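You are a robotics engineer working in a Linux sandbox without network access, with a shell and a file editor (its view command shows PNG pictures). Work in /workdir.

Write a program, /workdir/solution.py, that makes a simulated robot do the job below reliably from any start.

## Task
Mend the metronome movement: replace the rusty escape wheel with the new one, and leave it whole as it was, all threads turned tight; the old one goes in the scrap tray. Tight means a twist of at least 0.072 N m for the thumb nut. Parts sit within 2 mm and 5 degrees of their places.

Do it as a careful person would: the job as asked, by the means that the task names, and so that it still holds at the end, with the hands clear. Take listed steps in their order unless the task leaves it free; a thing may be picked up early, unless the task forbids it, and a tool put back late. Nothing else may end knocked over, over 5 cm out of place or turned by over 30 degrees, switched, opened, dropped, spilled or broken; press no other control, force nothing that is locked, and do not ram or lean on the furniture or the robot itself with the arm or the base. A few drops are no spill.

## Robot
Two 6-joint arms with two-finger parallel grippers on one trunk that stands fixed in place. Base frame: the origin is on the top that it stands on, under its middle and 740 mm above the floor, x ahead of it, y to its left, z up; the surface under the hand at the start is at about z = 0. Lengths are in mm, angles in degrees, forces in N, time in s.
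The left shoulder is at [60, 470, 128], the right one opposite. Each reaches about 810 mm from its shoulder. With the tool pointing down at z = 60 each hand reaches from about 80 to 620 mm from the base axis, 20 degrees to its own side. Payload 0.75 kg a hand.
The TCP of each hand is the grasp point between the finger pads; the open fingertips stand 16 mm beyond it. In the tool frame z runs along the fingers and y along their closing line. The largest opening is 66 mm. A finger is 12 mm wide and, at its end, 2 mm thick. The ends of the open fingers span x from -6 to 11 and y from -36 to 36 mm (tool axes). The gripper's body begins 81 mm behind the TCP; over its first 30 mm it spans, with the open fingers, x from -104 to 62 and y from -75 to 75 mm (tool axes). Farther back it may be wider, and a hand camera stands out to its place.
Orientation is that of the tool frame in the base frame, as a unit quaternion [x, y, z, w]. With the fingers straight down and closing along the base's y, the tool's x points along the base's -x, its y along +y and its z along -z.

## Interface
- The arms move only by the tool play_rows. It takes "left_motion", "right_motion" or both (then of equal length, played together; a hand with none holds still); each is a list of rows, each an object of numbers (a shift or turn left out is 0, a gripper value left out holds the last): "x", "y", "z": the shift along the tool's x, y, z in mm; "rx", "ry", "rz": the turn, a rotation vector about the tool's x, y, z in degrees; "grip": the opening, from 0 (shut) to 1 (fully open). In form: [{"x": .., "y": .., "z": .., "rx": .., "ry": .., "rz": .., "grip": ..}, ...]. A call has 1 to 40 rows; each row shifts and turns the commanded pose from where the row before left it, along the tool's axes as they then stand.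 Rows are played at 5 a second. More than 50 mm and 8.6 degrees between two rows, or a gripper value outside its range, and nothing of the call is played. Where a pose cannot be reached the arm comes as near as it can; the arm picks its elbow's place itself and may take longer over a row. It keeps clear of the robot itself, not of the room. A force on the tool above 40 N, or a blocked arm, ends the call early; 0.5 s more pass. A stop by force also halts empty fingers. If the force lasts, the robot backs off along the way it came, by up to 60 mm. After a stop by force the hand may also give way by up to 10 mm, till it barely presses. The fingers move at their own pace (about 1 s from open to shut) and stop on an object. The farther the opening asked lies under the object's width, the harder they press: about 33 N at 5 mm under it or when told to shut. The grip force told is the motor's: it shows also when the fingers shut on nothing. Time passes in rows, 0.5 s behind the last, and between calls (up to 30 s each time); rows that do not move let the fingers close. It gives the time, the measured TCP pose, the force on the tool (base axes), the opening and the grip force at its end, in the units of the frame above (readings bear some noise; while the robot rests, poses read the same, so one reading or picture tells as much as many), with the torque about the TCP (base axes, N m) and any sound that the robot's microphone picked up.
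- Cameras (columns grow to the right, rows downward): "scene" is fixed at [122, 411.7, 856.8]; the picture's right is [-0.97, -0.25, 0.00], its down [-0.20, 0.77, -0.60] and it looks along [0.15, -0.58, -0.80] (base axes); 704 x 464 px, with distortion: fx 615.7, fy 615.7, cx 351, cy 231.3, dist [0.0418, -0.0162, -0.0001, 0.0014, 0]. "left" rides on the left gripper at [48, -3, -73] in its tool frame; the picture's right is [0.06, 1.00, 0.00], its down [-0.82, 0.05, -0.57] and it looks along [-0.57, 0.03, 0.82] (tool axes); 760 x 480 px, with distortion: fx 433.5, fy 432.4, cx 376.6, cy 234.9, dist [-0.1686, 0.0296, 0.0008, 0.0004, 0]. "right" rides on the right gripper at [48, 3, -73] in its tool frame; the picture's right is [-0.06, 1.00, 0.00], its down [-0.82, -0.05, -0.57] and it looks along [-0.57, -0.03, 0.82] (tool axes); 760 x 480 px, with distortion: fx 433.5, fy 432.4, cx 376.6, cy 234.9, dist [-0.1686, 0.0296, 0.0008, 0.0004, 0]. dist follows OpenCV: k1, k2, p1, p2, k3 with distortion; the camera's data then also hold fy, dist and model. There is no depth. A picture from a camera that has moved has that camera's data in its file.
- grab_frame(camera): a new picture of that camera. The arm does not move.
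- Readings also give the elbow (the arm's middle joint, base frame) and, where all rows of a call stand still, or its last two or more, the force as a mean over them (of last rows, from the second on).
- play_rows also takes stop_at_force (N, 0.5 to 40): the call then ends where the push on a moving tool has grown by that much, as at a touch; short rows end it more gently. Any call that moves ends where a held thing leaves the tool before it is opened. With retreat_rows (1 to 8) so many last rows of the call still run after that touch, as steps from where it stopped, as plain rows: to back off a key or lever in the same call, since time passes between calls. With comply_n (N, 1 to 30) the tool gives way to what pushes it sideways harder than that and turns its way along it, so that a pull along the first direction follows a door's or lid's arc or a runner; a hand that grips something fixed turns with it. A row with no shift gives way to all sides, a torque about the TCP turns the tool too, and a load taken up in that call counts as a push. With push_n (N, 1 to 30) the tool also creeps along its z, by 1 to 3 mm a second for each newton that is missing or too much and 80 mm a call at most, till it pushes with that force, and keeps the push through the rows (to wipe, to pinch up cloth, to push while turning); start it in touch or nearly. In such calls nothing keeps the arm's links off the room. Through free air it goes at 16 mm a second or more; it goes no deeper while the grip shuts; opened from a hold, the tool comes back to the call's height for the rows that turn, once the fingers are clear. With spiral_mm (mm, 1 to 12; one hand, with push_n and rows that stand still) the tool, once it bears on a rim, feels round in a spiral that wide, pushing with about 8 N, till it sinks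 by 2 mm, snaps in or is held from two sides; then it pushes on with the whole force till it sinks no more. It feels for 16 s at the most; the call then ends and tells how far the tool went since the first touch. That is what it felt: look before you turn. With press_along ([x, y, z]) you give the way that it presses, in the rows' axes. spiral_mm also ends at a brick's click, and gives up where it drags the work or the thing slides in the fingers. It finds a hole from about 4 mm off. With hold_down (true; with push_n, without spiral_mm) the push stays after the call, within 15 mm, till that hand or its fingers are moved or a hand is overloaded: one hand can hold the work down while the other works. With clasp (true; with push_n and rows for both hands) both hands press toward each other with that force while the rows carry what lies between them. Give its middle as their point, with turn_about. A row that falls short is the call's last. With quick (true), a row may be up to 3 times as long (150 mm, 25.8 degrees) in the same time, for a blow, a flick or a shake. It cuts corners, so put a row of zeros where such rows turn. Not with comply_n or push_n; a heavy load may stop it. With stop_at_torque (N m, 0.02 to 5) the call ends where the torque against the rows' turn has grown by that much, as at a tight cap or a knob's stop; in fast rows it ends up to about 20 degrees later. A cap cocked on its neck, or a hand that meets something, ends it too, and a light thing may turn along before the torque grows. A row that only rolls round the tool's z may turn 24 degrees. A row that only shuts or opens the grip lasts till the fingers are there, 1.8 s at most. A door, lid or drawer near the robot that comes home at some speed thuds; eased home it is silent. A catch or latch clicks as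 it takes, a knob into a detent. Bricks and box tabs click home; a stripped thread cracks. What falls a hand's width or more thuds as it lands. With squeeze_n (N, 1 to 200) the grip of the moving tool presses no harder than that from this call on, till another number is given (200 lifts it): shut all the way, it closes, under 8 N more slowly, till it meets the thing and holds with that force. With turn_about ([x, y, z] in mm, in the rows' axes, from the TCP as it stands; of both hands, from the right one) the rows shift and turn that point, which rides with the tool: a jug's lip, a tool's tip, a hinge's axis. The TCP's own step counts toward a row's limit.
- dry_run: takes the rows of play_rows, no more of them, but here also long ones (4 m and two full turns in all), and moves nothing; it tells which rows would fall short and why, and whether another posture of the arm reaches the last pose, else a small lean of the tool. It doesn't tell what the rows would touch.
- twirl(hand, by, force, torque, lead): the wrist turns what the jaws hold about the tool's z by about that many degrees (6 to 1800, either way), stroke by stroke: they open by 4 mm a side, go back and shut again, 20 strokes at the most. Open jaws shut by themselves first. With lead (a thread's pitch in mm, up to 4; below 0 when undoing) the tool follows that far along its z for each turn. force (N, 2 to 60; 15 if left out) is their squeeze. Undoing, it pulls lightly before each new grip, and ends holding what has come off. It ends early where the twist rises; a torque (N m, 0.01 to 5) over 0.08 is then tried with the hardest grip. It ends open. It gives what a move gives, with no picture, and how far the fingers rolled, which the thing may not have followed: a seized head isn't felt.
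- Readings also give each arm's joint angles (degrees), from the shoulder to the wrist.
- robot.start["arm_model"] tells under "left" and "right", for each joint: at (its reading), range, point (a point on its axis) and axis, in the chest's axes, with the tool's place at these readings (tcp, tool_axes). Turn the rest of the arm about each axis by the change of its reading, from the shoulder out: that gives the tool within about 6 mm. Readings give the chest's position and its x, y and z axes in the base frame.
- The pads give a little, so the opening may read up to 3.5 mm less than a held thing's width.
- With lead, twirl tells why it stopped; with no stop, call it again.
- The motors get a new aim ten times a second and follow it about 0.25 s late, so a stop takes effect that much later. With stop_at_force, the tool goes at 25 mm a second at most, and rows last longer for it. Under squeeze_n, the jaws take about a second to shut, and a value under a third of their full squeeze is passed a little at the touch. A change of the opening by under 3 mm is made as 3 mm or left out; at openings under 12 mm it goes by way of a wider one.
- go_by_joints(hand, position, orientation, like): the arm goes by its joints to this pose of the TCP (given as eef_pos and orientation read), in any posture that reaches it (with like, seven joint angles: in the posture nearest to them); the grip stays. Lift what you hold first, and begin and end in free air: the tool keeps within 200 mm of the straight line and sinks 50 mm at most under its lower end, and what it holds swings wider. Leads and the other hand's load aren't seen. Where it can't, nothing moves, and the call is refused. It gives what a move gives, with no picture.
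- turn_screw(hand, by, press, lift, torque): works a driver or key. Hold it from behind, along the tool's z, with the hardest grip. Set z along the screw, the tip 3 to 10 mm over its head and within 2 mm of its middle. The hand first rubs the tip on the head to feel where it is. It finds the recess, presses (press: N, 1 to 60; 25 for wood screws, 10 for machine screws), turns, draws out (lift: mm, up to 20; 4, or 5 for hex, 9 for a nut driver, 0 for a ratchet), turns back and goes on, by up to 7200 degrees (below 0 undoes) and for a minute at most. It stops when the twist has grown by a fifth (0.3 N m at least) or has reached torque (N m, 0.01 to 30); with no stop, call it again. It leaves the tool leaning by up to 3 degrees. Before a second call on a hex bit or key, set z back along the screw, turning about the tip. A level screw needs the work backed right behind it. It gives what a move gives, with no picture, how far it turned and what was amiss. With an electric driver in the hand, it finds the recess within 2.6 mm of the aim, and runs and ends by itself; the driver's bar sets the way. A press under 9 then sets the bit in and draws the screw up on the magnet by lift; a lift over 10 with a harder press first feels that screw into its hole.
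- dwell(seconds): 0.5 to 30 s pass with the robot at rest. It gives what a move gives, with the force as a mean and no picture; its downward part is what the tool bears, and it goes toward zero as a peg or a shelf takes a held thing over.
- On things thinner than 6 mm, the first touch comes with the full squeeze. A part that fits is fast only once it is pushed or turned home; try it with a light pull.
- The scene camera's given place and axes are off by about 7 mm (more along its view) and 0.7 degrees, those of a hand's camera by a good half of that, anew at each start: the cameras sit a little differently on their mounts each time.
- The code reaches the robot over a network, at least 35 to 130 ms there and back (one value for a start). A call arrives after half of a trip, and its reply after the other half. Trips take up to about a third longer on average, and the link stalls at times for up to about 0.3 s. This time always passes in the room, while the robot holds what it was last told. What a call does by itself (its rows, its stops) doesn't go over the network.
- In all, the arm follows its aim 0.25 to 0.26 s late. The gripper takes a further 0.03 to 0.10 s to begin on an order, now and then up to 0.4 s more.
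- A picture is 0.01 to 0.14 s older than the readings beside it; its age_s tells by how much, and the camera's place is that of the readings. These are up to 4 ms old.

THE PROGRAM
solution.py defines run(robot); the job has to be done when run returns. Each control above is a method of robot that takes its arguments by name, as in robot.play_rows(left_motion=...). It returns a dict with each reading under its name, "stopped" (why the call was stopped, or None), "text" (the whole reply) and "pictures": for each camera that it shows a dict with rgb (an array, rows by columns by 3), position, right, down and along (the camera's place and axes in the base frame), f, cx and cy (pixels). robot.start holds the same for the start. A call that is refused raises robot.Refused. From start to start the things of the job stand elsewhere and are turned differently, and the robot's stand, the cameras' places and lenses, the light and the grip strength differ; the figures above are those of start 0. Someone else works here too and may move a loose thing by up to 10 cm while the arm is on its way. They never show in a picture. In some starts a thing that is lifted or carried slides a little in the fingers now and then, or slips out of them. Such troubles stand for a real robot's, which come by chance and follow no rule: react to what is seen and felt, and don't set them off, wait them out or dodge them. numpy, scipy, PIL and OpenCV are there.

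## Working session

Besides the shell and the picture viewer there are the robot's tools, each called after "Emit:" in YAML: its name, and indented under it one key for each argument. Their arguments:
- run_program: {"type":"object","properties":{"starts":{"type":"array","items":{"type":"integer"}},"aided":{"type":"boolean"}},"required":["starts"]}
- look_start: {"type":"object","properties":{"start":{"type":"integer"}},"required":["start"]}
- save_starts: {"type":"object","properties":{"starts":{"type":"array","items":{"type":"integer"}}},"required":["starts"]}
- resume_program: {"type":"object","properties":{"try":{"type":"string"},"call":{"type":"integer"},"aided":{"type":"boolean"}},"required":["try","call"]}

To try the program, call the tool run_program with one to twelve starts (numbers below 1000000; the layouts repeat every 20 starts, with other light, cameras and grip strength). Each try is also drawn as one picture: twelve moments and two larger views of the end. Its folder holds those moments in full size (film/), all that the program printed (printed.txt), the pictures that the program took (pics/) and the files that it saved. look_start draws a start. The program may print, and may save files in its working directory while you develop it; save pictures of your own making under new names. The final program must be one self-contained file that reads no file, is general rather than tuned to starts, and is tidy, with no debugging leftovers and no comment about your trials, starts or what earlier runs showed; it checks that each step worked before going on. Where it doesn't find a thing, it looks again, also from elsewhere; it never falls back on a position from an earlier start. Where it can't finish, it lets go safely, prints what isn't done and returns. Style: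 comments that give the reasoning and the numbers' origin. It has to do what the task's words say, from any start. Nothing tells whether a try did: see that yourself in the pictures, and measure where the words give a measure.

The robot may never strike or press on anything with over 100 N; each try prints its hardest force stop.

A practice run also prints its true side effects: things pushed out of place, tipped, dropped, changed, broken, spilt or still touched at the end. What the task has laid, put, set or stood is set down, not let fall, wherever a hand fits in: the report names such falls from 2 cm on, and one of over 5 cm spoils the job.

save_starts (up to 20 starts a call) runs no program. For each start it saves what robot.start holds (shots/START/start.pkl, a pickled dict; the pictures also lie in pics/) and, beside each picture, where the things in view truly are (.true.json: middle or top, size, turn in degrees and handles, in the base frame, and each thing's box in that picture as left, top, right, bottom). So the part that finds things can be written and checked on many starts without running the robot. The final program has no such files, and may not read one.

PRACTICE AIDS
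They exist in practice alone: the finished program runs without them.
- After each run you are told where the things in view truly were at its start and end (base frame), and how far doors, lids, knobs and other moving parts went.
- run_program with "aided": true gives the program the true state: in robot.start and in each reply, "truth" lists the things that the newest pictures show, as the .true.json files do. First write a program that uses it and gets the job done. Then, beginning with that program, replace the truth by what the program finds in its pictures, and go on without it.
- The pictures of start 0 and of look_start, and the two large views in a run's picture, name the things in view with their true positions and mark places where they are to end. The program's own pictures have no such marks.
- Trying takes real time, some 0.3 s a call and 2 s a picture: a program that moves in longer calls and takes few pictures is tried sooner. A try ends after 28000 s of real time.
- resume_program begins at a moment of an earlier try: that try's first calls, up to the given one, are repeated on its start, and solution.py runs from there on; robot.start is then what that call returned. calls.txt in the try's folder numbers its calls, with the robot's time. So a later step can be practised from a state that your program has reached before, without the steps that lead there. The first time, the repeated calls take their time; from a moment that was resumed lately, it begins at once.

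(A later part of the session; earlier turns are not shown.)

```bash
cd /workdir && cat parts/10_geometry.py parts/20_tracker.py parts/25_shapes.py
```

```text
from contextlib import suppress
from functools import cached_property

import cv2
import numpy as np
from scipy.spatial import ConvexHull
from scipy.spatial.transform import Rotation


# --------------------------------------------------------------------------------------
# Rigid poses: 4 x 4 matrices, lengths in mm, angles in degrees.
# --------------------------------------------------------------------------------------

UP = np.array([0.0, 0.0, 1.0])


def rotation(vector):
    return Rotation.from_rotvec(np.array(vector, float), degrees=True).as_matrix()


def rotvec(matrix):
    return Rotation.from_matrix(matrix).as_rotvec(degrees=True)


def pose(R=None, p=(0, 0, 0)):
    T = np.eye(4)
    if R is not None:
        T[:3, :3] = R
    T[:3, 3] = p
    return T


def shift(x=0.0, y=0.0, z=0.0):
    return pose(None, (x, y, z))


def spin(degrees):
    return pose(rotation((0, 0, degrees)))


def inverse(T):
    return pose(T[:3, :3].T, -T[:3, :3].T @ T[:3, 3])


def carry(T, points):
    return np.asarray(points, float) @ T[:3, :3].T + T[:3, 3]


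def nudge(step, pivot=(0, 0, 0)):
    """The pose that turns by step[3:] about the pivot and then shifts by step[:3]."""
    R = rotation(step[3:])
    return pose(R, np.asarray(step[:3]) + pivot - R @ np.asarray(pivot, float))


def offset(T, pivot=(0, 0, 0)):
    """The inverse of nudge."""
    return np.r_[carry(T, pivot) - pivot, rotvec(T[:3, :3])]


def by_kind(step):
    """The size of a step sideways and in height, and of its tilt and its turn."""
    return np.maximum.reduceat(np.abs(step), (0, 2, 3, 5))


def unit(v):
    v = np.asarray(v, float)
    return v / np.maximum(np.linalg.norm(v, axis=-1, keepdims=True), 1e-9)


def norm(v):
    return float(np.linalg.norm(v))


def angle_between(a, b):
    return float(np.degrees(np.arccos(np.clip(unit(a) @ unit(b), -1, 1))))


def swing(a, b):
    """The smallest rotation that takes direction a to direction b."""
    return rotation(unit(np.cross(a, b)) * angle_between(a, b))


def heading(v):
    return float(np.degrees(np.arctan2(v[1], v[0])))


def wrap(degrees, period=360.0):
    return (degrees + period / 2) % period - period / 2


# --------------------------------------------------------------------------------------
# Seeing: a wire model of a thing is laid over the edges in a picture.
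# --------------------------------------------------------------------------------------

class Shape:
    """A wire model: points along its edges, upright rods, and convex solids that hide things."""

    STEP = 1.2          # mm between edge points: some 5 px at working distance

    def __init__(self, pivot=(0, 0, 0)):
        self.pivot = np.array(pivot, float)
        self.steps = [nudge(0.01 * e, self.pivot) for e in np.eye(6)]
        self.points = np.zeros((0, 3))
        self.tangents = np.zeros((0, 3))
        self.rods = []
        self.solids = []
        self.corners = np.zeros((0, 3))

    def add(self, points, tangents):
        self.points = np.vstack([self.points, points])
        self.tangents = np.vstack([self.tangents, np.broadcast_to(unit(tangents), points.shape)])
        return self

    def line(self, a, b, step=STEP):
        a, b = np.array(a, float), np.array(b, float)
        n = max(1, int(norm(b - a) / step))
        return self.add(a + np.outer((np.arange(n) + 1.0) / (n + 1), b - a), b - a)

    def outline(self, corners, z, step=STEP):
        for a, b in zip(corners, corners[1:] + corners[:1]):
            self.line((*a, z), (*b, z), step)
        return self

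    def circle(self, x, y, r, z):
        a = np.linspace(0, 2 * np.pi, max(12, int(2 * np.pi * r / self.STEP)), endpoint=False)
        return self.add(np.c_[x + r * np.cos(a), y + r * np.sin(a), z + 0 * a],
                        np.c_[-np.sin(a), np.cos(a), 0 * a])

    def solid(self, corners):
        self.solids.append(np.unique(ConvexHull(corners).equations.round(6), axis=0))
        self.corners = np.vstack([self.corners, corners])
        return self

    def prism(self, corners, z0, z1, step=STEP):
        for c in corners:
            self.line((*c, z0), (*c, z1), step)
        self.solid([(*c, z) for c in corners for z in (z0, z1)])
        return self.outline(corners, z0, step).outline(corners, z1, step)

    def cylinder(self, x, y, r, z0, z1, rims=(0, 1)):
        a = np.radians(np.arange(0, 360, 30))
        self.solid([(x + r * np.cos(t), y + r * np.sin(t), z) for t in a for z in (z0, z1)])
        self.rods.append((x, y, r, z0, z1))
        for k in rims:
            self.circle(x, y, r, (z0, z1)[k])
        return self

    def joined(self, other, T):
        """This shape with another one that stands upright in it, at the pose T."""
        both = Shape(self.pivot).add(self.points, self.tangents)
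        both.add(carry(T, other.points), other.tangents @ T[:3, :3].T)
        both.rods = self.rods + [(*carry(T, (x, y, 0))[:2], r, z0 + T[2, 3], z1 + T[2, 3])
                                 for x, y, r, z0, z1 in other.rods]
        both.solids = self.solids + [planes @ inverse(T) for planes in other.solids]
        both.corners = np.vstack([self.corners, carry(T, other.corners)])
        return both

    def lowest(self, T):
        return carry(T, self.corners)[:, 2].min()

    @cached_property
    def hull(self):
        return Shape().solid(self.corners)

    def distance(self, points):
        """About how far each point is from the solids; below 0 inside them."""
        return np.min([(points @ planes[:, :3].T + planes[:, 3]).max(axis=1) for planes in self.solids], axis=0)

    def edges(self, eye):
        """Edge points and their directions, with the rods' outlines as seen from eye."""
        points = [self.points]
        for x, y, r, z0, z1 in self.rods:
            to_eye = eye[:2] - (x, y)
            if norm(to_eye) > 3 * r:
                z = np.linspace(z0, z1, int((z1 - z0) / self.STEP) + 2)[1:-1]
                for side in (-1, 1):
                    a = np.radians(heading(to_eye)) + side * np.arccos(r / norm(to_eye))
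                    points.append(np.c_[x + r * np.cos(a) + 0 * z, y + r * np.sin(a) + 0 * z, z])
        points = np.vstack(points)
        return points, np.vstack([self.tangents, np.tile(UP, (len(points) - len(self.points), 1))])

    def hides(self, points, eye, margin):
        """Which points lie, seen from eye, behind a solid grown by margin."""
        hidden = np.zeros(len(points), bool)
        for planes in self.solids:
            height = points @ planes[:, :3].T + planes[:, 3] - margin
            rate = (eye - points) @ planes[:, :3].T
            with np.errstate(divide="ignore", invalid="ignore"):
                cut = -height / rate
            enter = np.where(rate < 0, cut, 0).max(axis=1)
            leave = np.where(rate > 0, cut, 1).min(axis=1)
            hidden |= np.maximum(enter, 0) < np.minimum(leave, 1)
        return hidden


class Picture:
    """A picture, its camera's pose (eye), and the shapes and poses of what may block the view."""

    EDGE = 0.022        # the least change of log colour per pixel that counts as an edge

    def __init__(self, shot, eye, blockers=()):
        self.rgb, self.eye, self.blockers, self.masks = shot["rgb"], eye, list(blockers), {}
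        self.height, self.width = self.rgb.shape[:2]
        self.focal = np.array([shot["f"], shot.get("fy", shot["f"])])
        self.centre = np.array([shot["cx"], shot["cy"]])
        self.dist = np.array(shot.get("dist", np.zeros(5)), float)
        # In log colour an edge is as strong in shade as in light; the 14 keeps the grain of
        # dark parts down.
        self.log = cv2.GaussianBlur(np.log(self.rgb.astype(np.float32) + 14), (0, 0), 0.7)

    @cached_property
    def tensor(self):
        """The products xx, xy and yy of the picture's gradients."""
        gx, gy = (cv2.Sobel(self.log, cv2.CV_32F, *d) / 8 for d in ((1, 0), (0, 1)))
        return [v.mean(axis=2) for v in (gx * gx, gx * gy, gy * gy)]

    @cached_property
    def directions(self):
        """Cosine and sine of twice the edges' angle, so that an edge's two senses count alike."""
        xx, xy, yy = self.tensor
        return [cv2.GaussianBlur(v / (xx + yy + (2 * self.EDGE) ** 2), (0, 0), 1.2) for v in (xx - yy, 2 * xy)]

    def mask(self, cue):
        """The pixels that a cue marks, grown by 2 px so as to take in the edges."""
        if cue not in self.masks:
            self.masks[cue] = cv2.dilate(np.float32(cue(self)), np.ones((5, 5)))
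        return self.masks[cue]

    def project(self, points):
        """Pixels of points. Those behind the camera, or beyond the lens model, fall outside."""
        ahead = (points - self.eye[:3, 3]) @ self.eye[:3, :3]
        xy = ahead[:, :2] / np.maximum(ahead[:, 2:], 1e-3)
        x, y = xy.T
        k1, k2, p1, p2, k3 = self.dist
        r2 = np.minimum(x * x + y * y, 2.5)
        x, y = np.clip(x, -2, 2), np.clip(y, -2, 2)
        xy = xy * (1 + r2 * (k1 + r2 * (k2 + r2 * k3)))[:, None] + np.c_[
            2 * p1 * x * y + p2 * (r2 + 2 * x * x), p1 * (r2 + 2 * y * y) + 2 * p2 * x * y]
        return np.clip(xy * self.focal + self.centre, -9999, 9999)

    def ground(self, pixels, height):
        """The points at this height that the pixels show."""
        K = np.diag([*self.focal, 1.0])
        K[:2, 2] = self.centre
        xy = cv2.undistortPointsIter(np.array(pixels, float).reshape(-1, 1, 2), K, self.dist, None,
                                     None, (cv2.TERM_CRITERIA_COUNT, 20, 0))[:, 0]
        rays = np.c_[xy, np.ones(len(xy))] @ self.eye[:3, :3].T
        return self.eye[:3, 3] + rays * (height - self.eye[2, 3]) / np.minimum(rays[:, 2:], -0.05)

    def shows(self, points):
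        pixels = self.project(points)
        shown = np.all((pixels > 4) & (pixels < (self.width - 5, self.height - 5)), axis=1)
        for shape, T in self.blockers:
            back = inverse(T)
            shown[shown] = ~shape.hides(carry(back, points[shown]), carry(back, self.eye[:3, 3]), 0.3)
        return shown

    @staticmethod
    def sample(image, pixels):
        pixels = pixels.astype(np.float32)
        return cv2.remap(image, pixels[..., 0], pixels[..., 1], cv2.INTER_LINEAR,
                         borderMode=cv2.BORDER_REPLICATE)

    def visible(self, shape, T):
        """The shape's edge points in view, their pixels, and the edges' normals in the picture."""
        eye = carry(inverse(T), self.eye[:3, 3])
        points, tangents = shape.edges(eye)
        keep = self.shows(carry(T, points))
        keep &= np.abs(np.sum(tangents * unit(points - eye), axis=1)) < 0.96     # not end-on
        keep[keep] = ~shape.hides(points[keep], eye, -0.15)
        points, tangents = points[keep], tangents[keep]
        pixels = self.project(carry(T, points))
        along = unit(self.project(carry(T, points + 0.1 * tangents)) - pixels)
        return points, pixels, along[:, ::-1] * (1, -1)

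    def nearest_edges(self, pixels, normals, reach):
        """How far along its normal each point's edge lies, and how strong it is (0 to 1)."""
        line = pixels[:, None] + np.arange(-reach - 2, reach + 3)[None, :, None] * normals[:, None]
        along = (normals[:, ::-1] * (1, -1))[:, None]
        colour = sum(self.sample(self.log, line + k * along) for k in (-1.5, 0, 1.5)) / 3
        s = np.sqrt(np.mean((colour[:, 2:] - colour[:, :-2]) ** 2, axis=2)) / 2
        left, mid, right = s[:, :-2], s[:, 1:-1], s[:, 2:]
        steps = np.arange(-reach, reach + 1)
        worth = ((mid >= left) & (mid > right) & (mid > self.EDGE)) * mid / (mid + 4 * self.EDGE)
        worth = worth * np.exp(-0.5 * (steps / (0.6 * reach)) ** 2)
        best = worth.argmax(axis=1)
        a, b, c = (v[np.arange(len(s)), best] for v in (left, mid, right))
        fine = np.clip(0.5 * (a - c) / np.minimum(a - 2 * b + c, -1e-6), -0.5, 0.5)
        return steps[best] + fine, (worth.max(axis=1) > 0) * b / (b + 2 * self.EDGE)

    def measure(self, shape, T, reach):
        """A row for each edge point in view: the pixels to its edge, that edge's strength, and the
        pixels by which the point moves for each mm and degree of the shape."""
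        points, pixels, normals = self.visible(shape, T)
        if len(points) == 0:
            return np.zeros((0, 8))
        moved = (self.project(carry(T @ step, points)) for step in shape.steps)
        slopes = [np.sum((m - pixels) * normals, axis=1) / 0.01 for m in moved]
        return np.transpose([*self.nearest_edges(pixels, normals, reach), *slopes])

    def slides(self, shape, T, mm, count):
        """Poses slid level, by up to about mm, to where most edges fit."""
        _, pixels, normals = self.visible(shape, T)
        if len(pixels) < 8:
            return []
        pivot = carry(T, shape.pivot)
        radius = int(mm * self.focal[0] / norm(pivot - self.eye[:3, 3])) + 1
        cos2, sin2 = (np.pad(v, radius) for v in self.directions)
        score = np.zeros((2 * radius + 1,) * 2, np.float32)
        for (u, v), (a, b) in zip(pixels.round().astype(int), normals):
            window = np.s_[v:v + 2 * radius + 1, u:u + 2 * radius + 1]
            score += cos2[window] * float(a * a - b * b) + sin2[window] * float(2 * a * b)
        peaks = np.argwhere(score == cv2.dilate(score, np.ones((7, 7))))
        peaks = peaks[np.argsort(-score[tuple(peaks.T)])[:count], ::-1] - radius
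        ends = self.ground(pixels.mean(axis=0) + np.vstack([(0, 0), peaks]), pivot[2])
        return [shift(*(end - ends[0])) @ T for end in ends[1:]]


class Fit:
    """A shape's pose, and how well the pictures bear it out."""

    def __init__(self, T, matched, shown, info):
        self.T, self.matched, self.shown, self.info = T, matched, shown, info
        self.share = matched / max(shown, 1)
        self.score = matched - 0.3 * shown      # by chance, about 0.3 of the points find an edge


NO_FIT = Fit(np.eye(4), 0, 0, np.zeros((6, 6)))


def best(fits):
    return max(fits, key=lambda fit: fit.score)


def refine(pictures, shape, T, sigma, reaches=(7, 5, 4, 3, 2, 2)):
    """Robust least squares on the edges. sigma tells how far the shape may be from the guess T: in
    mm sideways and in height, and in degrees of tilt and of turn."""
    prior = T
    scaled = np.kron(np.eye(2), T[:3, :3]) / np.repeat(sigma, (2, 1, 2, 1))[:, None]
    stiffness = scaled.T @ scaled
    for reach in reaches:
        table = np.vstack([picture.measure(shape, T, reach) for picture in pictures])
        if len(table) < 8:
            return Fit(T, 0, len(table), np.zeros((6, 6)))
        gap, strength, J = table[:, 0], table[:, 1], table[:, 2:]
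        away = offset(inverse(prior) @ T, shape.pivot)
        step = np.zeros(6)
        for width in (reach, 0.6 * reach, 0.4 * reach, 0.4 * reach):
            miss = gap - J @ step
            # Neighbouring points err alike, so each counts as if it scattered by 1.5 px.
            weight = strength / (1 + (miss / width) ** 2) ** 2 / 1.5 ** 2
            info = J.T @ (J * weight[:, None])
            step = np.linalg.solve(info + stiffness, J.T @ (weight * gap) - stiffness @ away)
        T = T @ nudge(step, shape.pivot)
    return Fit(T, float(np.sum((strength > 0) * np.exp(-0.5 * (miss / 0.9) ** 2))), len(table), info)


def locate(pictures, shape, T, sigma, mm, count=2):
    """The best fit from the guess T and from its most promising slides by up to mm."""
    starts = [T] + pictures[0].slides(shape, T, mm, count)
    return best(refine(pictures, shape, start, sigma) for start in starts)


# --------------------------------------------------------------------------------------
# The things' shapes, measured in close pictures. The movement's frame has its origin on the
# table under the middle of its base, y along its length toward the two nuts that stand side by side.
# --------------------------------------------------------------------------------------

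BOARD = 13.0                            # height of the workboard's top
PLATE_FOOT, PLATE_TOP = 58.0, 59.9
NUT_FOOT, NUT_RADIUS, NUT_HEIGHT = 60.0, 7.36, 11.0
STUD_TOP, PIN_TOP = 69.0, 62.0          # of the nuts' studs, and of the pins that the wheels turn on
WHEEL_FOOT, WHEEL_HEIGHT = 33.0, 24.0
TRAY_FLOOR, TRAY_RIM = 4.0, 20.0
STUDS = [(-18.95, -38.84), (-21.0, 38.24), (21.0, 38.24)]
ESCAPE, CENTRE, BARREL = (4.0, -18.78), (-6.03, -3.25), (0.0, 20.3)     # the arbors
KNOB, KNOB_HALF, KNOB_TOP = (13.08, 5.4), 6.75, 74.0
OUTLINE = [(-27, -45.5), (12.3, -45.5), (27, -30.75), (27, 45.5), (-27, 45.5)]


def box(x, y, half_x, half_y):
    return [(x - half_x, y - half_y), (x + half_x, y - half_y), (x + half_x, y + half_y), (x - half_x, y + half_y)]


def frame_shape():
    shape = Shape((0, 0, 55))
    base = box(0, 0, 41.7, 59.6)
    shape.outline(base, 30, 2.5).solid([(*c, z) for c in base for z in (BOARD, 30)])
    shape.prism(OUTLINE, 30, 32.1, 2)
    for x, y in STUDS:
        shape.cylinder(x, y, 3.7, 32.1, PLATE_FOOT - 0.2).cylinder(x, y, 2, PLATE_FOOT, STUD_TOP - 1.5, ())
    for x, y in (ESCAPE, CENTRE, BARREL):
        shape.cylinder(x, y, 1.5, WHEEL_FOOT, PIN_TOP - 1.2, ())
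    shape.cylinder(*CENTRE, 14.1, 46.5, 49.2, (1,)).cylinder(*CENTRE, 3.4, 49.2, 56.9)
    return shape.cylinder(*BARREL, 16, 33, 45.1, (1,)).cylinder(*BARREL, 3.3, 45.1, 56.9)


def wheel_shape():
    """A tube that carries a disc with 24 teeth and 4 windows. Its origin is the middle of its foot."""
    def polar(r, degrees):
        return r * np.cos(np.radians(degrees)), r * np.sin(np.radians(degrees))
    under, top = 18.1, 20.8
    shape = Shape((0, 0, top)).cylinder(0, 0, 3.3, 0, under, (0,)).cylinder(0, 0, 11.4, under, top, ())
    teeth = [polar(r, 15 * k + a) for k in range(24) for r, a in ((11.6, 0.2), (12.4, 2.2), (12.4, 6.8), (11.6, 8.8))]
    shape.outline(teeth, under).outline(teeth, top)
    for window in range(45, 360, 90):
        corners = [polar(5.35, window)] + [polar(9.15, window + a) for a in range(-30, 31, 15)]
        shape.outline(corners, under, 0.8).outline(corners, top, 0.8)
    return shape.cylinder(0, 0, 4.4, top, WHEEL_HEIGHT).circle(0, 0, 1.6, WHEEL_HEIGHT)


def tray_shape():
    """Its origin is the middle of its underside. Its rounded corners are left out."""
    shape = Shape((0, 0, TRAY_RIM)).solid([(*c, z) for c in box(0, 0, 47, 37) for z in (0, TRAY_FLOOR)])
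    for side in (-1, 1):
        for wall in (box(48.5 * side, 0, 0.9, 38), box(0, 38.5 * side, 48, 0.9)):
            shape.solid([(*c, z) for c in wall for z in (0.5, TRAY_RIM - 1.3)])
        for x, y, z in ((49.8, 39.8, 0.5), (49.8, 39.8, 19.3), (47.2, 37.2, 19.3), (47, 37, TRAY_FLOOR)):
            shape.line((side * x, -33, z), (side * x, 33, z), 2.5).line((-43, side * y, z), (43, side * y, z), 2.5)
    return shape


def plate_shape():
    """Its origin is on its underside."""
    top, knob = PLATE_TOP - PLATE_FOOT, KNOB_TOP - PLATE_FOOT
    shape = Shape((0, 0, top)).prism(OUTLINE, 0, top).prism(box(*KNOB, KNOB_HALF, KNOB_HALF), top, knob)
    shape.outline([(9.61, -35.53), (20.88, -25.7), (20.88, -7.77), (9.61, -7.77)], top)
    for x, y in (ESCAPE, CENTRE, BARREL):
        shape.circle(x, y, 2.15, top)
    return shape.circle(*KNOB, 2, knob + 0.2)


def nut_shape():
    """A knurled head on a collar. Its origin is the middle of its underside."""
    shape = Shape((0, 0, NUT_HEIGHT)).cylinder(0, 0, 4.6, 0, 3, (0,)).cylinder(0, 0, NUT_RADIUS, 3, NUT_HEIGHT)
    return shape.circle(0, 0, 2.06, 0).circle(0, 0, 2.06, NUT_HEIGHT)


def finger_shape(width):
    """The fingers' outlines as their own camera sees them, in the tool's frame."""
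    shape = Shape((0, 0, 16))
    for side, flare in ((-1, 15.4), (1, 16.8)):
        def at(x, y, z):
            return x, side * (width / 2 + y), z
        shape.line(at(8.7, 1.65, 16), at(14.7, flare, -15)).line(at(-1.2, -0.15, 16), at(-19.9, 5.2, -35))
        shape.line(at(8.7, -0.15, 16), at(-1.2, -0.15, 16), 0.5).line(at(8.7, 0.05, 16), at(8.7, 1.45, 16), 0.3)
    return shape


def finger_solids(width):
    shape = Shape()
    for side in (-1, 1):
        shape.solid([(x, side * (width / 2 + y), z) for x, y, z in (
            (9.2, -0.4, 16.5), (-1.7, -0.4, 16.5), (9.2, 2.2, 16.5), (-1.7, 2.2, 16.5),
            (25, 3, -60), (25, 42, -60), (-30, 7, -60), (-30, 42, -60))])
    return shape


def hand_points(width):
    """Points on the fingers' outer edges, and on the camera and the gripper's body."""
    edges = [np.linspace((x0, side * (width / 2 + 1.7), 16), (x1, side * (width / 2 + 25), -35), 12)
             for side in (-1, 1) for x0, x1 in ((8.7, 18.6), (3.7, 0), (-1.2, -20))]
    bulk = [(x, y, -55) for x in (-25, 0, 25, 45, 70) for y in (-25, 0, 25)]
    bulk += [(x, y, -81) for x in np.linspace(-104, 62, 8) for y in range(-75, 76, 25)]
    return np.vstack(edges), np.array(bulk, float)


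FRAME, PLATE, NUT, WHEEL, TRAY = frame_shape(), plate_shape(), nut_shape(), wheel_shape(), tray_shape()
```

```bash
cd /workdir && cat parts/30_arm.py
```

```text
# --------------------------------------------------------------------------------------
# The arm: its geometry, its friction, and where it truly is.
# --------------------------------------------------------------------------------------

OPENING = 66.0                          # mm between the open fingers
TIP = 16.0                              # mm from the TCP to the fingertips
PAD = np.array([3.0, 0.0, 12.0])        # the middle of the pads' ends, which hold the small parts
DOWN = np.diag([-1.0, 1.0, -1.0])       # fingers down, closing along y
ROW = ("x", "y", "z", "rx", "ry", "rz")


def hand(point, yaw, pitch=0.0):
    """The tool pointing down. At yaw 0 its camera is on the near side, and it closes along y; a
    pitch about that line raises the camera's side."""
    return pose(rotation((0, 0, yaw)) @ rotation((0, pitch, 0)) @ DOWN, point)


def tilt(T):
    return angle_between(T[:3, 2], UP)


class Trouble(Exception):
    """A step did not work."""


class Chain:
    """Kinematics of one arm in the base frame, from the start's arm model."""

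    JOINTS = [0, 1, 3, 4, 5, 6]         # the third of the seven readings belongs to no joint

    def __init__(self, model, chest):
        self.at, self.range, points, axes = (
            np.array(model[key], float)[self.JOINTS] for key in ("at", "range", "point", "axis"))
        self.points, self.axes = points + chest, unit(axes)
        self.end = pose(Rotation.from_matrix(np.transpose(model["tool_axes"])).as_matrix(),
                        np.add(model["tcp"], chest))

    def links(self, q):
        """A point on each joint's axis, the axes, and the tool's pose."""
        T, points, axes = np.eye(4), [], []
        for R, p, a in zip(rotation(self.axes * (q - self.at)[:, None]), self.points, self.axes):
            points.append(carry(T, p))
            axes.append(T[:3, :3] @ a)
            T = T @ pose(R, p - R @ p)
        return np.array(points), np.array(axes), T @ self.end

    def tool(self, q):
        return self.links(q)[2]

    def gap(self, q, goal):
        """The way from the tool to the goal, and the Jacobian, in mm and degrees."""
        points, axes, T = self.links(q)
        J = np.c_[np.radians(np.cross(axes, T[:3, 3] - points)), axes].T
        return offset(goal @ inverse(T), T[:3, 3]), J

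    def solve(self, goal, q):
        for _ in range(30):
            miss, J = self.gap(q, goal)
            if np.abs(miss).max() < 1e-3:
                return q
            step = np.linalg.lstsq(J, miss, rcond=None)[0]
            q = q + step * min(1, 20 / np.abs(step).max())
        return None

    def joints(self, coarse, tool):
        """The joint angles are told to 0.1 degrees, a millimetre at the tool; the told pose
        refines them. Each reading is weighed by its rounding and noise."""
        miss, J = self.gap(coarse, tool)
        scatter = np.repeat([0.07, 0.05], 3)
        A = np.vstack([J / scatter[:, None], np.eye(6) / 0.03])
        return coarse + np.linalg.lstsq(A, np.r_[miss / scatter, np.zeros(6)], rcond=None)[0]

    def sag(self, q):
        """Degrees by which the wrist's two joints bend, unread, under the hand's weight."""
        points, axes, T = self.links(q)
        weights = [(4.4, (points[4] + points[5]) / 2), (6.9, carry(T, (-8, 0, -85)))]     # N, mm
        torque = sum(np.cross(centre - points[4], -weight * UP) for weight, centre in weights) / 1000
        return (axes @ torque) * (0, 0, 0, 0.5, 0.33, 0)                                  # degrees per N m


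class Friction:
    """A joint stays put while its aim is within a band about it, but for a slow creep toward the
    aim. Every moving call scatters the aims by about a millimetre at the tool, so a joint that
    slips lands coarsely, while one that only creeps can be steered finely. The middle and width
    of each band are learnt from every free move by a Kalman filter."""

    CREEP = np.array([12.0, 25.0, 13.0, 10.0, 9.0, 15.0])           # s, time constants
    BAND = np.array([0.16, 0.8, 0.6, 0.3, 0.35, 0.3])               # degrees, usual half widths
    SCATTER = np.array([0.06, 0.15, 0.2, 0.13, 0.17, 0.16])         # degrees, of the aims

    def __init__(self):
        self.middle, self.band = np.zeros(6), self.BAND.copy()
        self.cov = np.array([np.diag([0.3, 0.25 * b]) ** 2 for b in self.BAND])

    def doubt(self, degrees):
        self.cov[:, 0, 0] += np.square(degrees)

    def follow(self, q, aims, middle, band):
        for aim in aims:
            pull = aim - middle - q
            held = np.clip(pull, -band, band)
            q = q + pull - held + held * 0.2 / self.CREEP            # a row lasts 0.2 s
        return q

    def learn(self, before, aims, after):
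        aims = list(aims) + [aims[-1]] * 3                          # the pause behind the last row
        travel = np.abs(np.diff([before] + aims, axis=0)).sum(axis=0).max()
        self.doubt(self.SCATTER * (0.1 + 0.1 * np.sqrt(travel)))
        expected, *others = (self.follow(before, aims, self.middle + a, self.band + b)
                             for a, b in ((0, 0), (0.05, 0), (0, 0.05)))
        H = np.transpose([(other - expected) / 0.05 for other in others])
        spread = np.einsum("jab,jb->ja", self.cov, H)
        shaken = min(travel / 10, 1)
        total = np.sum(H * spread, axis=1) + self.SCATTER ** 2 * (H[:, 0] ** 2 + shaken ** 2) + 0.015 ** 2
        surprise = np.clip(after - expected, -2.5 * np.sqrt(total), 2.5 * np.sqrt(total))
        gain = spread / total[:, None]
        self.middle = self.middle + gain[:, 0] * surprise
        self.band = np.clip(self.band + gain[:, 1] * surprise, 0.5 * self.BAND, 1.6 * self.BAND)
        self.cov = self.cov - gain[:, :, None] * spread[:, None, :]


class Calibration:
    """Where the hand, its camera and the movement truly are: an iterated Kalman filter on the
    joints' zero errors, the camera's seat, the base's height and tilt, the movement's place (it
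    stands loose on the board), the front plate's play on its studs, and a small rest that holds
    only near the present posture. The priors are the errors that the robot's description gives."""

    JOINTS, SEAT, BASE, PLACE, PLAY, REST = np.s_[0:6, 6:12, 12:15, 15:18, 18:21, 21:27]
    REST_SIGMA = np.array([0.3, 0.3, 0.4, 0.12, 0.12, 0.1])
    PIVOT = np.array([0.0, 0.0, TIP])

    def __init__(self, chain, camera):
        self.chain, self.camera = chain, camera
        self.x = np.zeros(27)
        self.cov = np.diag(np.r_[0.01, 0.8, 0.8, 3, 1.5, 3.5, 4, 4, 5, 0.4, 0.5, 0.3,
                                 1.5, 0.05, 0.05, 20, 20, 6, 0.1, 0.1, 0.1, self.REST_SIGMA] ** 2)
        self.last = None

    def base(self, x=None):
        return nudge(np.r_[0, 0, (self.x if x is None else x)[self.BASE], 0])

    def place(self, x=None, which=PLACE):
        east, north, yaw = (self.x if x is None else x)[which]
        return shift(east, north) @ spin(yaw)

    def jolt(self, mm, degrees, which=PLACE):
        """The movement, or the plate on it, may have slid by about this much."""
        self.cov[which, which] += np.diag([mm, mm, degrees]) ** 2

    def tool(self, q, x=None):
        x = self.x if x is None else x
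        T = self.base(x) @ self.chain.tool(q + x[self.JOINTS] + self.chain.sag(q))
        return nudge(x[self.REST], carry(T, self.PIVOT)) @ T

    def mount(self, x=None):
        return nudge((self.x if x is None else x)[self.SEAT], self.PIVOT) @ self.camera

    def eye(self, q, x=None):
        return self.tool(q, x) @ self.mount(x)

    def solve(self, goal, q):
        """The joint readings at which the tool is truly at the goal, or None."""
        goal = inverse(nudge(self.x[self.REST], carry(goal, self.PIVOT)) @ self.base()) @ goal
        q = self.chain.solve(goal, q)
        return None if q is None else q - self.x[self.JOINTS] - self.chain.sag(q)

    def moved(self, q):
        """The rest is forgotten over some 60 mm or 60 degrees."""
        T = self.chain.tool(q)
        if self.last is not None:
            keep = np.ones_like(self.x)
            keep[self.REST] = np.exp(-(norm(offset(inverse(self.last) @ T)) / 60) ** 2)
            self.x = self.x * keep
            self.cov = self.cov * np.outer(keep, keep)
            self.cov[self.REST, self.REST] += np.diag(self.REST_SIGMA ** 2 * (1 - keep[-1] ** 2))
        self.last = T

    def slopes(self, miss, x):
        here = miss(x)
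        return here, np.transpose([(here - miss(x + 0.01 * e)) / 0.01 for e in np.eye(len(x))])

    def spread(self, expected, pivot):
        """The standard deviations of an upright shape's expected pose in the camera, as refine takes them."""
        back = inverse(expected(self.x))
        H = self.slopes(lambda x: offset(back @ expected(x), pivot), self.x)[1]
        return by_kind(np.sqrt(np.diag(H @ self.cov @ H.T)))

    def learn(self, expected, fit, pivot, floor):
        """Takes in a fit of a shape whose pose in the camera should be expected(x). No fit is
        trusted beyond floor (mm and degrees), as the wire models are not perfect."""
        noise = np.linalg.inv(fit.info + 1e-4 * np.eye(6)) + np.diag(np.square(floor))
        x = self.x
        for _ in range(3):
            miss, H = self.slopes(lambda x: offset(inverse(expected(x)) @ fit.T, pivot), x)
            gain = self.cov @ H.T @ np.linalg.inv(H @ self.cov @ H.T + noise)
            x = self.x + gain @ (miss + H @ (x - self.x))
        self.x, self.cov = x, self.cov - gain @ H @ self.cov


class Arm:
    """One arm. Poses are those of the true tool, in the base frame as this arm reckons it."""

    def __init__(self, robot, side):
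        self.robot, self.side = robot, side
        self.chain = Chain(robot.start["arm_model"][side], robot.start["chest position"])
        self.friction = Friction()
        self.seated = self.trained = False      # whether its camera's seat, and all else, is calibrated
        self.read(robot.start)
        self.command = self.reading
        # The two arms are mirror images. A roll counts anticlockwise from above, like a yaw.
        self.sense = -np.sign(self.chain.axes[5] @ self.chain.end[:3, 2])
        shot = robot.start["pictures"][side]
        axes = Rotation.from_matrix(np.transpose([shot["right"], shot["down"], shot["along"]]))
        self.calibration = Calibration(self.chain, inverse(self.reading) @ pose(axes.as_matrix(), shot["position"]))

    def read(self, reply):
        def value(name):
            return reply[f"{self.side}_{name}"]
        self.reading = pose(Rotation.from_quat(value("orientation")).as_matrix(), value("eef_pos"))
        self.q = self.chain.joints(np.array(value("joint angles"))[Chain.JOINTS], self.reading)
        self.width = value("grip_width")
        self.reply = reply

    @property
    def tool(self):
        return self.calibration.tool(self.q)

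    @property
    def eye(self):
        return self.calibration.eye(self.q)

    @property
    def roll(self):
        return self.sense * self.q[5]

    @property
    def place(self):
        return self.calibration.place()

    def solve(self, goal, margin=10):
        """The usual posture (elbow up, wrist not flipped) for a goal, or None if it is out of reach."""
        local = inverse(self.calibration.base()) @ goal
        way = local[:3, 3] - 200 * local[:3, 2] - self.chain.points[0]       # shoulder to wrist
        now = self.chain.points[4] - self.chain.points[0]
        turn = wrap(heading(way) - heading(now)) * self.chain.axes[0, 2]
        q = np.array([self.chain.at[0] + turn, 20, 80, 0, 80, 0])
        q[5] = -self.sense * heading((inverse(self.chain.tool(q)) @ local)[:2, 0])
        q = self.calibration.solve(goal, q)
        if q is None:
            return None
        q[5] = wrap(q[5])
        # A straight elbow cannot be steered, and a straight wrist would spin about.
        inside = np.all((q > self.chain.range[:, 0] + margin) & (q < self.chain.range[:, 1] - margin))
        return q if inside and q[2] > 2.7 * margin and q[4] > 12 + margin else None

    def bearing(self, point):
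        return heading(point - self.chain.points[0])

    def spare(self, point):
        """mm by which the arm could stretch farther, with the upright hand's TCP at the point."""
        _, shoulder, elbow, _, wrist, _ = self.chain.points
        goal = point + norm(self.chain.end[:3, 3] - wrist) * UP
        return norm(elbow - shoulder) + norm(wrist - elbow) - norm(goal - shoulder)

    def yaw_for(self, point, roll):
        """The upright hand's yaw at the point when the last joint stands at this roll."""
        q = self.solve(hand(point, self.bearing(point)), margin=2)
        if q is None:
            raise Trouble("a place is out of reach")
        return self.bearing(point) + roll - self.sense * q[5]

    def leaned(self, goal, pivot, outward, sideways=0.0):
        """The goal, leaned about the pivot so that the fingers point away from the shoulder."""
        return nudge(np.r_[0, 0, 0, rotation((0, 0, self.bearing(pivot))) @ (sideways, -outward, 0)], pivot) @ goal

    def within_reach(self, goal, pivot=None):
        """The goal, leaned outward about the pivot as little as a well bent elbow allows, or None."""
        pivot = goal[:3, 3] if pivot is None else pivot
        options = [self.leaned(goal, pivot, lean) for lean in range(0, 31, 3)]
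        return next((T for margin in (14, 10) for T in options if self.solve(T, margin) is not None), None)

    def toward(self, goal, **options):
        """Moves to the goal, leaning if it must."""
        goal = self.within_reach(goal)
        if goal is None:
            raise Trouble("a place is out of reach")
        self.move(goal, **options)

    def viewing(self, point, height, turn=0.0, back=0.2):
        """A pose at this height from which the camera sees the point, or None. The camera looks
        forward by 35 degrees, so the hand stays back by a share of its height."""
        goal = hand((*point[:2], height), self.bearing(point) + turn) @ shift(back * (height - point[2]))
        return self.within_reach(goal, point)

    def rows(self, aims):
        """One row for each aim (joint angles)."""
        rows, command = [], self.command
        for aim in aims:
            step = offset(inverse(command) @ self.chain.tool(aim))
            if np.abs(step).max() < 0.06:       # the robot takes so small a row for standing still
                step = np.zeros(6)
            rows.append(dict(zip(ROW, step.tolist())))
            command = command @ nudge(step)
        return rows

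    def send(self, rows, **options):
        """Plays the rows; False if they ended at a torque that was asked for. After a call that ends
        early, the robot goes on from its measured pose."""
        try:
            self.read(self.robot.play_rows(**{f"{self.side}_motion": rows}, **options))
        except self.robot.Refused as refusal:
            self.friction = Friction()
            raise Trouble(f"a move was refused: {refusal}")
        for row in rows:
            self.command = self.command @ nudge([row.get(axis, 0) for axis in ROW])
        stopped, text = self.reply["stopped"], self.reply["text"]
        log("play", self.side, len(rows), "t", self.reply["t"], "pos", self.tool[:3, 3], "el", self.q[2], "w", self.width, odd(self.reply))
        if "out of reach" in text:
            self.command, self.friction = self.reading, Friction()
            raise Trouble("a move fell short")
        if stopped or "commanded pose is now" in text:
            self.command = self.reading
            self.friction.doubt(0.4)
        if stopped and "torque grew" not in stopped:
            raise Trouble(stopped)
        return not stopped

    def open(self, width):
        self.send([{"grip": float(min(width / OPENING, 1))}])

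    def shut(self, newtons):
        self.send([{"grip": 0.0}], squeeze_n=newtons)

    def play(self, aims, width=None, free=True, **options):
        """free: nothing is touched on the way, so that the move tells about the friction."""
        for first in range(0, len(aims), 40):
            before, part = self.q, aims[first:first + 40]
            rows = self.rows(part)
            if width is not None:
                rows[0]["grip"] = float(min(width / OPENING, 1))
            if not self.send(rows, **options):
                return False
            if free:
                self.friction.learn(before, part, self.q)
        return True

    def line(self, goal, speed):
        """Joint angles, row by row, along a straight line to the goal, easing in and out."""
        end, start = self.solve(goal, margin=2), self.tool
        if end is None:
            raise Trouble("a place is out of reach")
        # The easing's top speed is 1.5 times its mean; a row may turn by 8.6 degrees.
        turn = (end - self.q) @ self.chain.links((self.q + end) / 2)[1]
        count = int(np.ceil(1.5 * max(norm(goal[:3, 3] - start[:3, 3]) / speed * 5, norm(turn) / 6))) + 1
        path = []
        for s in np.arange(1, count + 1) / count:
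            s = s * s * (3 - 2 * s)
            q = self.q + s * (end - self.q)
            between = pose(self.calibration.tool(q)[:3, :3], (1 - s) * start[:3, 3] + s * goal[:3, 3])
            straight = self.calibration.solve(between, q)
            path.append(q if straight is None else straight)
        return path

    def move(self, goal, speed=120, width=None, **options):
        """A straight move at up to speed mm/s. Each joint's aim leads by its band, and ends in
        the band's middle, so that the arm then stands still."""
        path = self.line(goal, speed)
        way = np.clip((path[-1] - self.q) / (0.3 * self.friction.band), -1, 1)
        steps = np.diff([self.q] + path, axis=0)
        leads = [np.where(np.abs(step) > 0.02, np.sign(step), way) for step in steps]
        for k in range(1, len(leads)):
            leads[k] = np.where(np.abs(steps[k]) > 0.02, leads[k], leads[k - 1])
        aims = [q + self.friction.middle + lead * self.friction.band for q, lead in zip(path, leads)]
        return self.play(aims + aims[-1:] + [path[-1] + self.friction.middle], width, **options)

    def miss(self, goal, point):
        """How far a point of the tool is from its goal, and the turn that is missing."""
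        return offset(goal @ inverse(self.tool), carry(self.tool, point))

    def levers(self, q, point):
        """mm that a point of the tool moves for each joint's degree."""
        points, axes, T = self.chain.links(q)
        return np.radians(np.cross(axes, carry(T, point) - points)).T

    def settle(self, goal, across=0.4, along=0.8, point=(0, 0, TIP), tries=24):
        """Small pushes until a point of the tool is within these bounds of its goal. The wrist's
        joints only stick or jump, so they are pushed only when well off, and the three big
        joints make up for them. Each call ends at rest, so any may be the last."""
        end = self.calibration.solve(goal, self.q)
        friction, nearest = self.friction, np.inf
        for count in range(tries):
            miss = self.miss(goal, point)
            nearest = min(nearest, max(norm(miss[:2]) - across, abs(miss[2]) - along))
            if count == 8 and nearest > 1.8:
                raise Trouble("something is in the hand's way")
            slack = 1 + max(count - 6, 0) / 10
            if end is None or (norm(miss[:2]) < across * slack and abs(miss[2]) < along * slack
                               and norm(miss[3:]) < (0.45 + across / 2) * slack):
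                break
            step = end - self.q
            step[3:] *= np.abs(step[3:]) > 0.25 + across / 4
            J = self.levers(self.q, point)
            step[:3] = np.linalg.solve(J[:, :3], miss[:3] - J[:, 3:] @ step[3:])
            # A short push overshoots by about as much as it exceeds the band.
            lead = 0.8 * friction.band * np.clip(step / (0.06, 0.12, 0.15, 0.1, 0.1, 0.1), -1, 1) + 0.6 * step
            self.play([self.q + friction.middle + lead] * 2 + [self.q + friction.middle + step])
        log("settle", count, miss)

    def raised(self, goal, mm):
        """The goal, raised by the shoulder's joint alone."""
        q = self.calibration.solve(goal, self.q)
        q[1] += mm / self.levers(q, (0, 0, TIP))[2, 1]
        return self.calibration.tool(q)

    def sink(self, height, press=2.0):
        """Lowers the TCP to this height with the shoulder's joint alone, which strays least. False
        if something holds it up although the aim lies press mm deeper than friction asks; pressing
        harder would make the elbow give way, and the tool slide outward."""
        friction, start, extra = self.friction, self.q.copy(), 0.0
        per_mm = np.eye(6)[1] / -self.levers(start, (0, 0, TIP))[2, 1]
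        while True:
            left, before = self.tool[2, 3] - height, self.tool[2, 3]
            if left < 0.5 or extra > press:
                return left < 0.5
            here = np.where(per_mm != 0, self.q, start) + friction.middle
            lead = np.sign(per_mm) * friction.band + extra * per_mm
            ramp = [here + lead + s * min(left, 4) * per_mm for s in (0.25, 0.5, 0.75, 1, 1)]
            self.play(ramp + [here + min(left, 4) * per_mm], free=False)
            log("sink", left, extra, before - self.tool[2, 3])
            sunk = before - self.tool[2, 3]
            if sunk < -4:
                raise Trouble("the hand rose instead of sinking")
            if sunk < (0.6 * min(left, 4) if extra < press else 0.4):
                extra += 2.0

    def twist(self, centre, roll, pace=22, press=0.0, **options):
        """Turns the last joint to this roll, by pace degrees a row. The wrist keeps the pads' middle,
        which lies off that joint's axis, on the upright line through centre; press is in degrees of
        the shoulder. False if a torque ended it."""
        friction, q, aims = self.friction, self.q.copy(), []
        J = self.levers(q, PAD)[:2, 3:5]
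        bias = friction.middle + (0, press, 0, 0, 0, 0)
        for q[5] in np.linspace(q[5], self.sense * roll, int(abs(roll - self.roll) / pace) + 3)[1:]:
            step = np.linalg.solve(J, (centre - carry(self.calibration.tool(q), PAD))[:2])
            q[3:5] += step
            aims.append(q + bias + np.r_[0, 0, 0, 0.5 * friction.band[3:5] * np.clip(step / 0.1, -1, 1), 0])
        return self.play(aims + [q + bias], quick=pace > 8, **options)

    def look(self, blockers=()):
        self.calibration.moved(self.q)
        shot = self.robot.grab_frame(camera=self.side)["pictures"][self.side]
        if not self.seated:
            self.find_fingers(Picture(shot, self.eye))
        return Picture(shot, self.eye, [(finger_solids(self.width), self.tool), *blockers])

    def find_fingers(self, picture):
        """Calibrates the camera's seat, which may be 15 mm off, on the fingers that it sees."""
        fingers, calibration = finger_shape(self.width), self.calibration
        fit = best(locate([picture], fingers, self.tool @ shift(z=z), (4, 5, 0.5, 0.3), 16)
                   for z in range(-18, 19, 3))
        log("seat", fit.share)
        if fit.share > 0.8:
            calibration.learn(lambda x: picture.eye @ inverse(calibration.mount(x)), fit, fingers.pivot,
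                              (0.05, 0.05, 0.2, 0.2, 0.2, 0.2))
            self.seated = True
```

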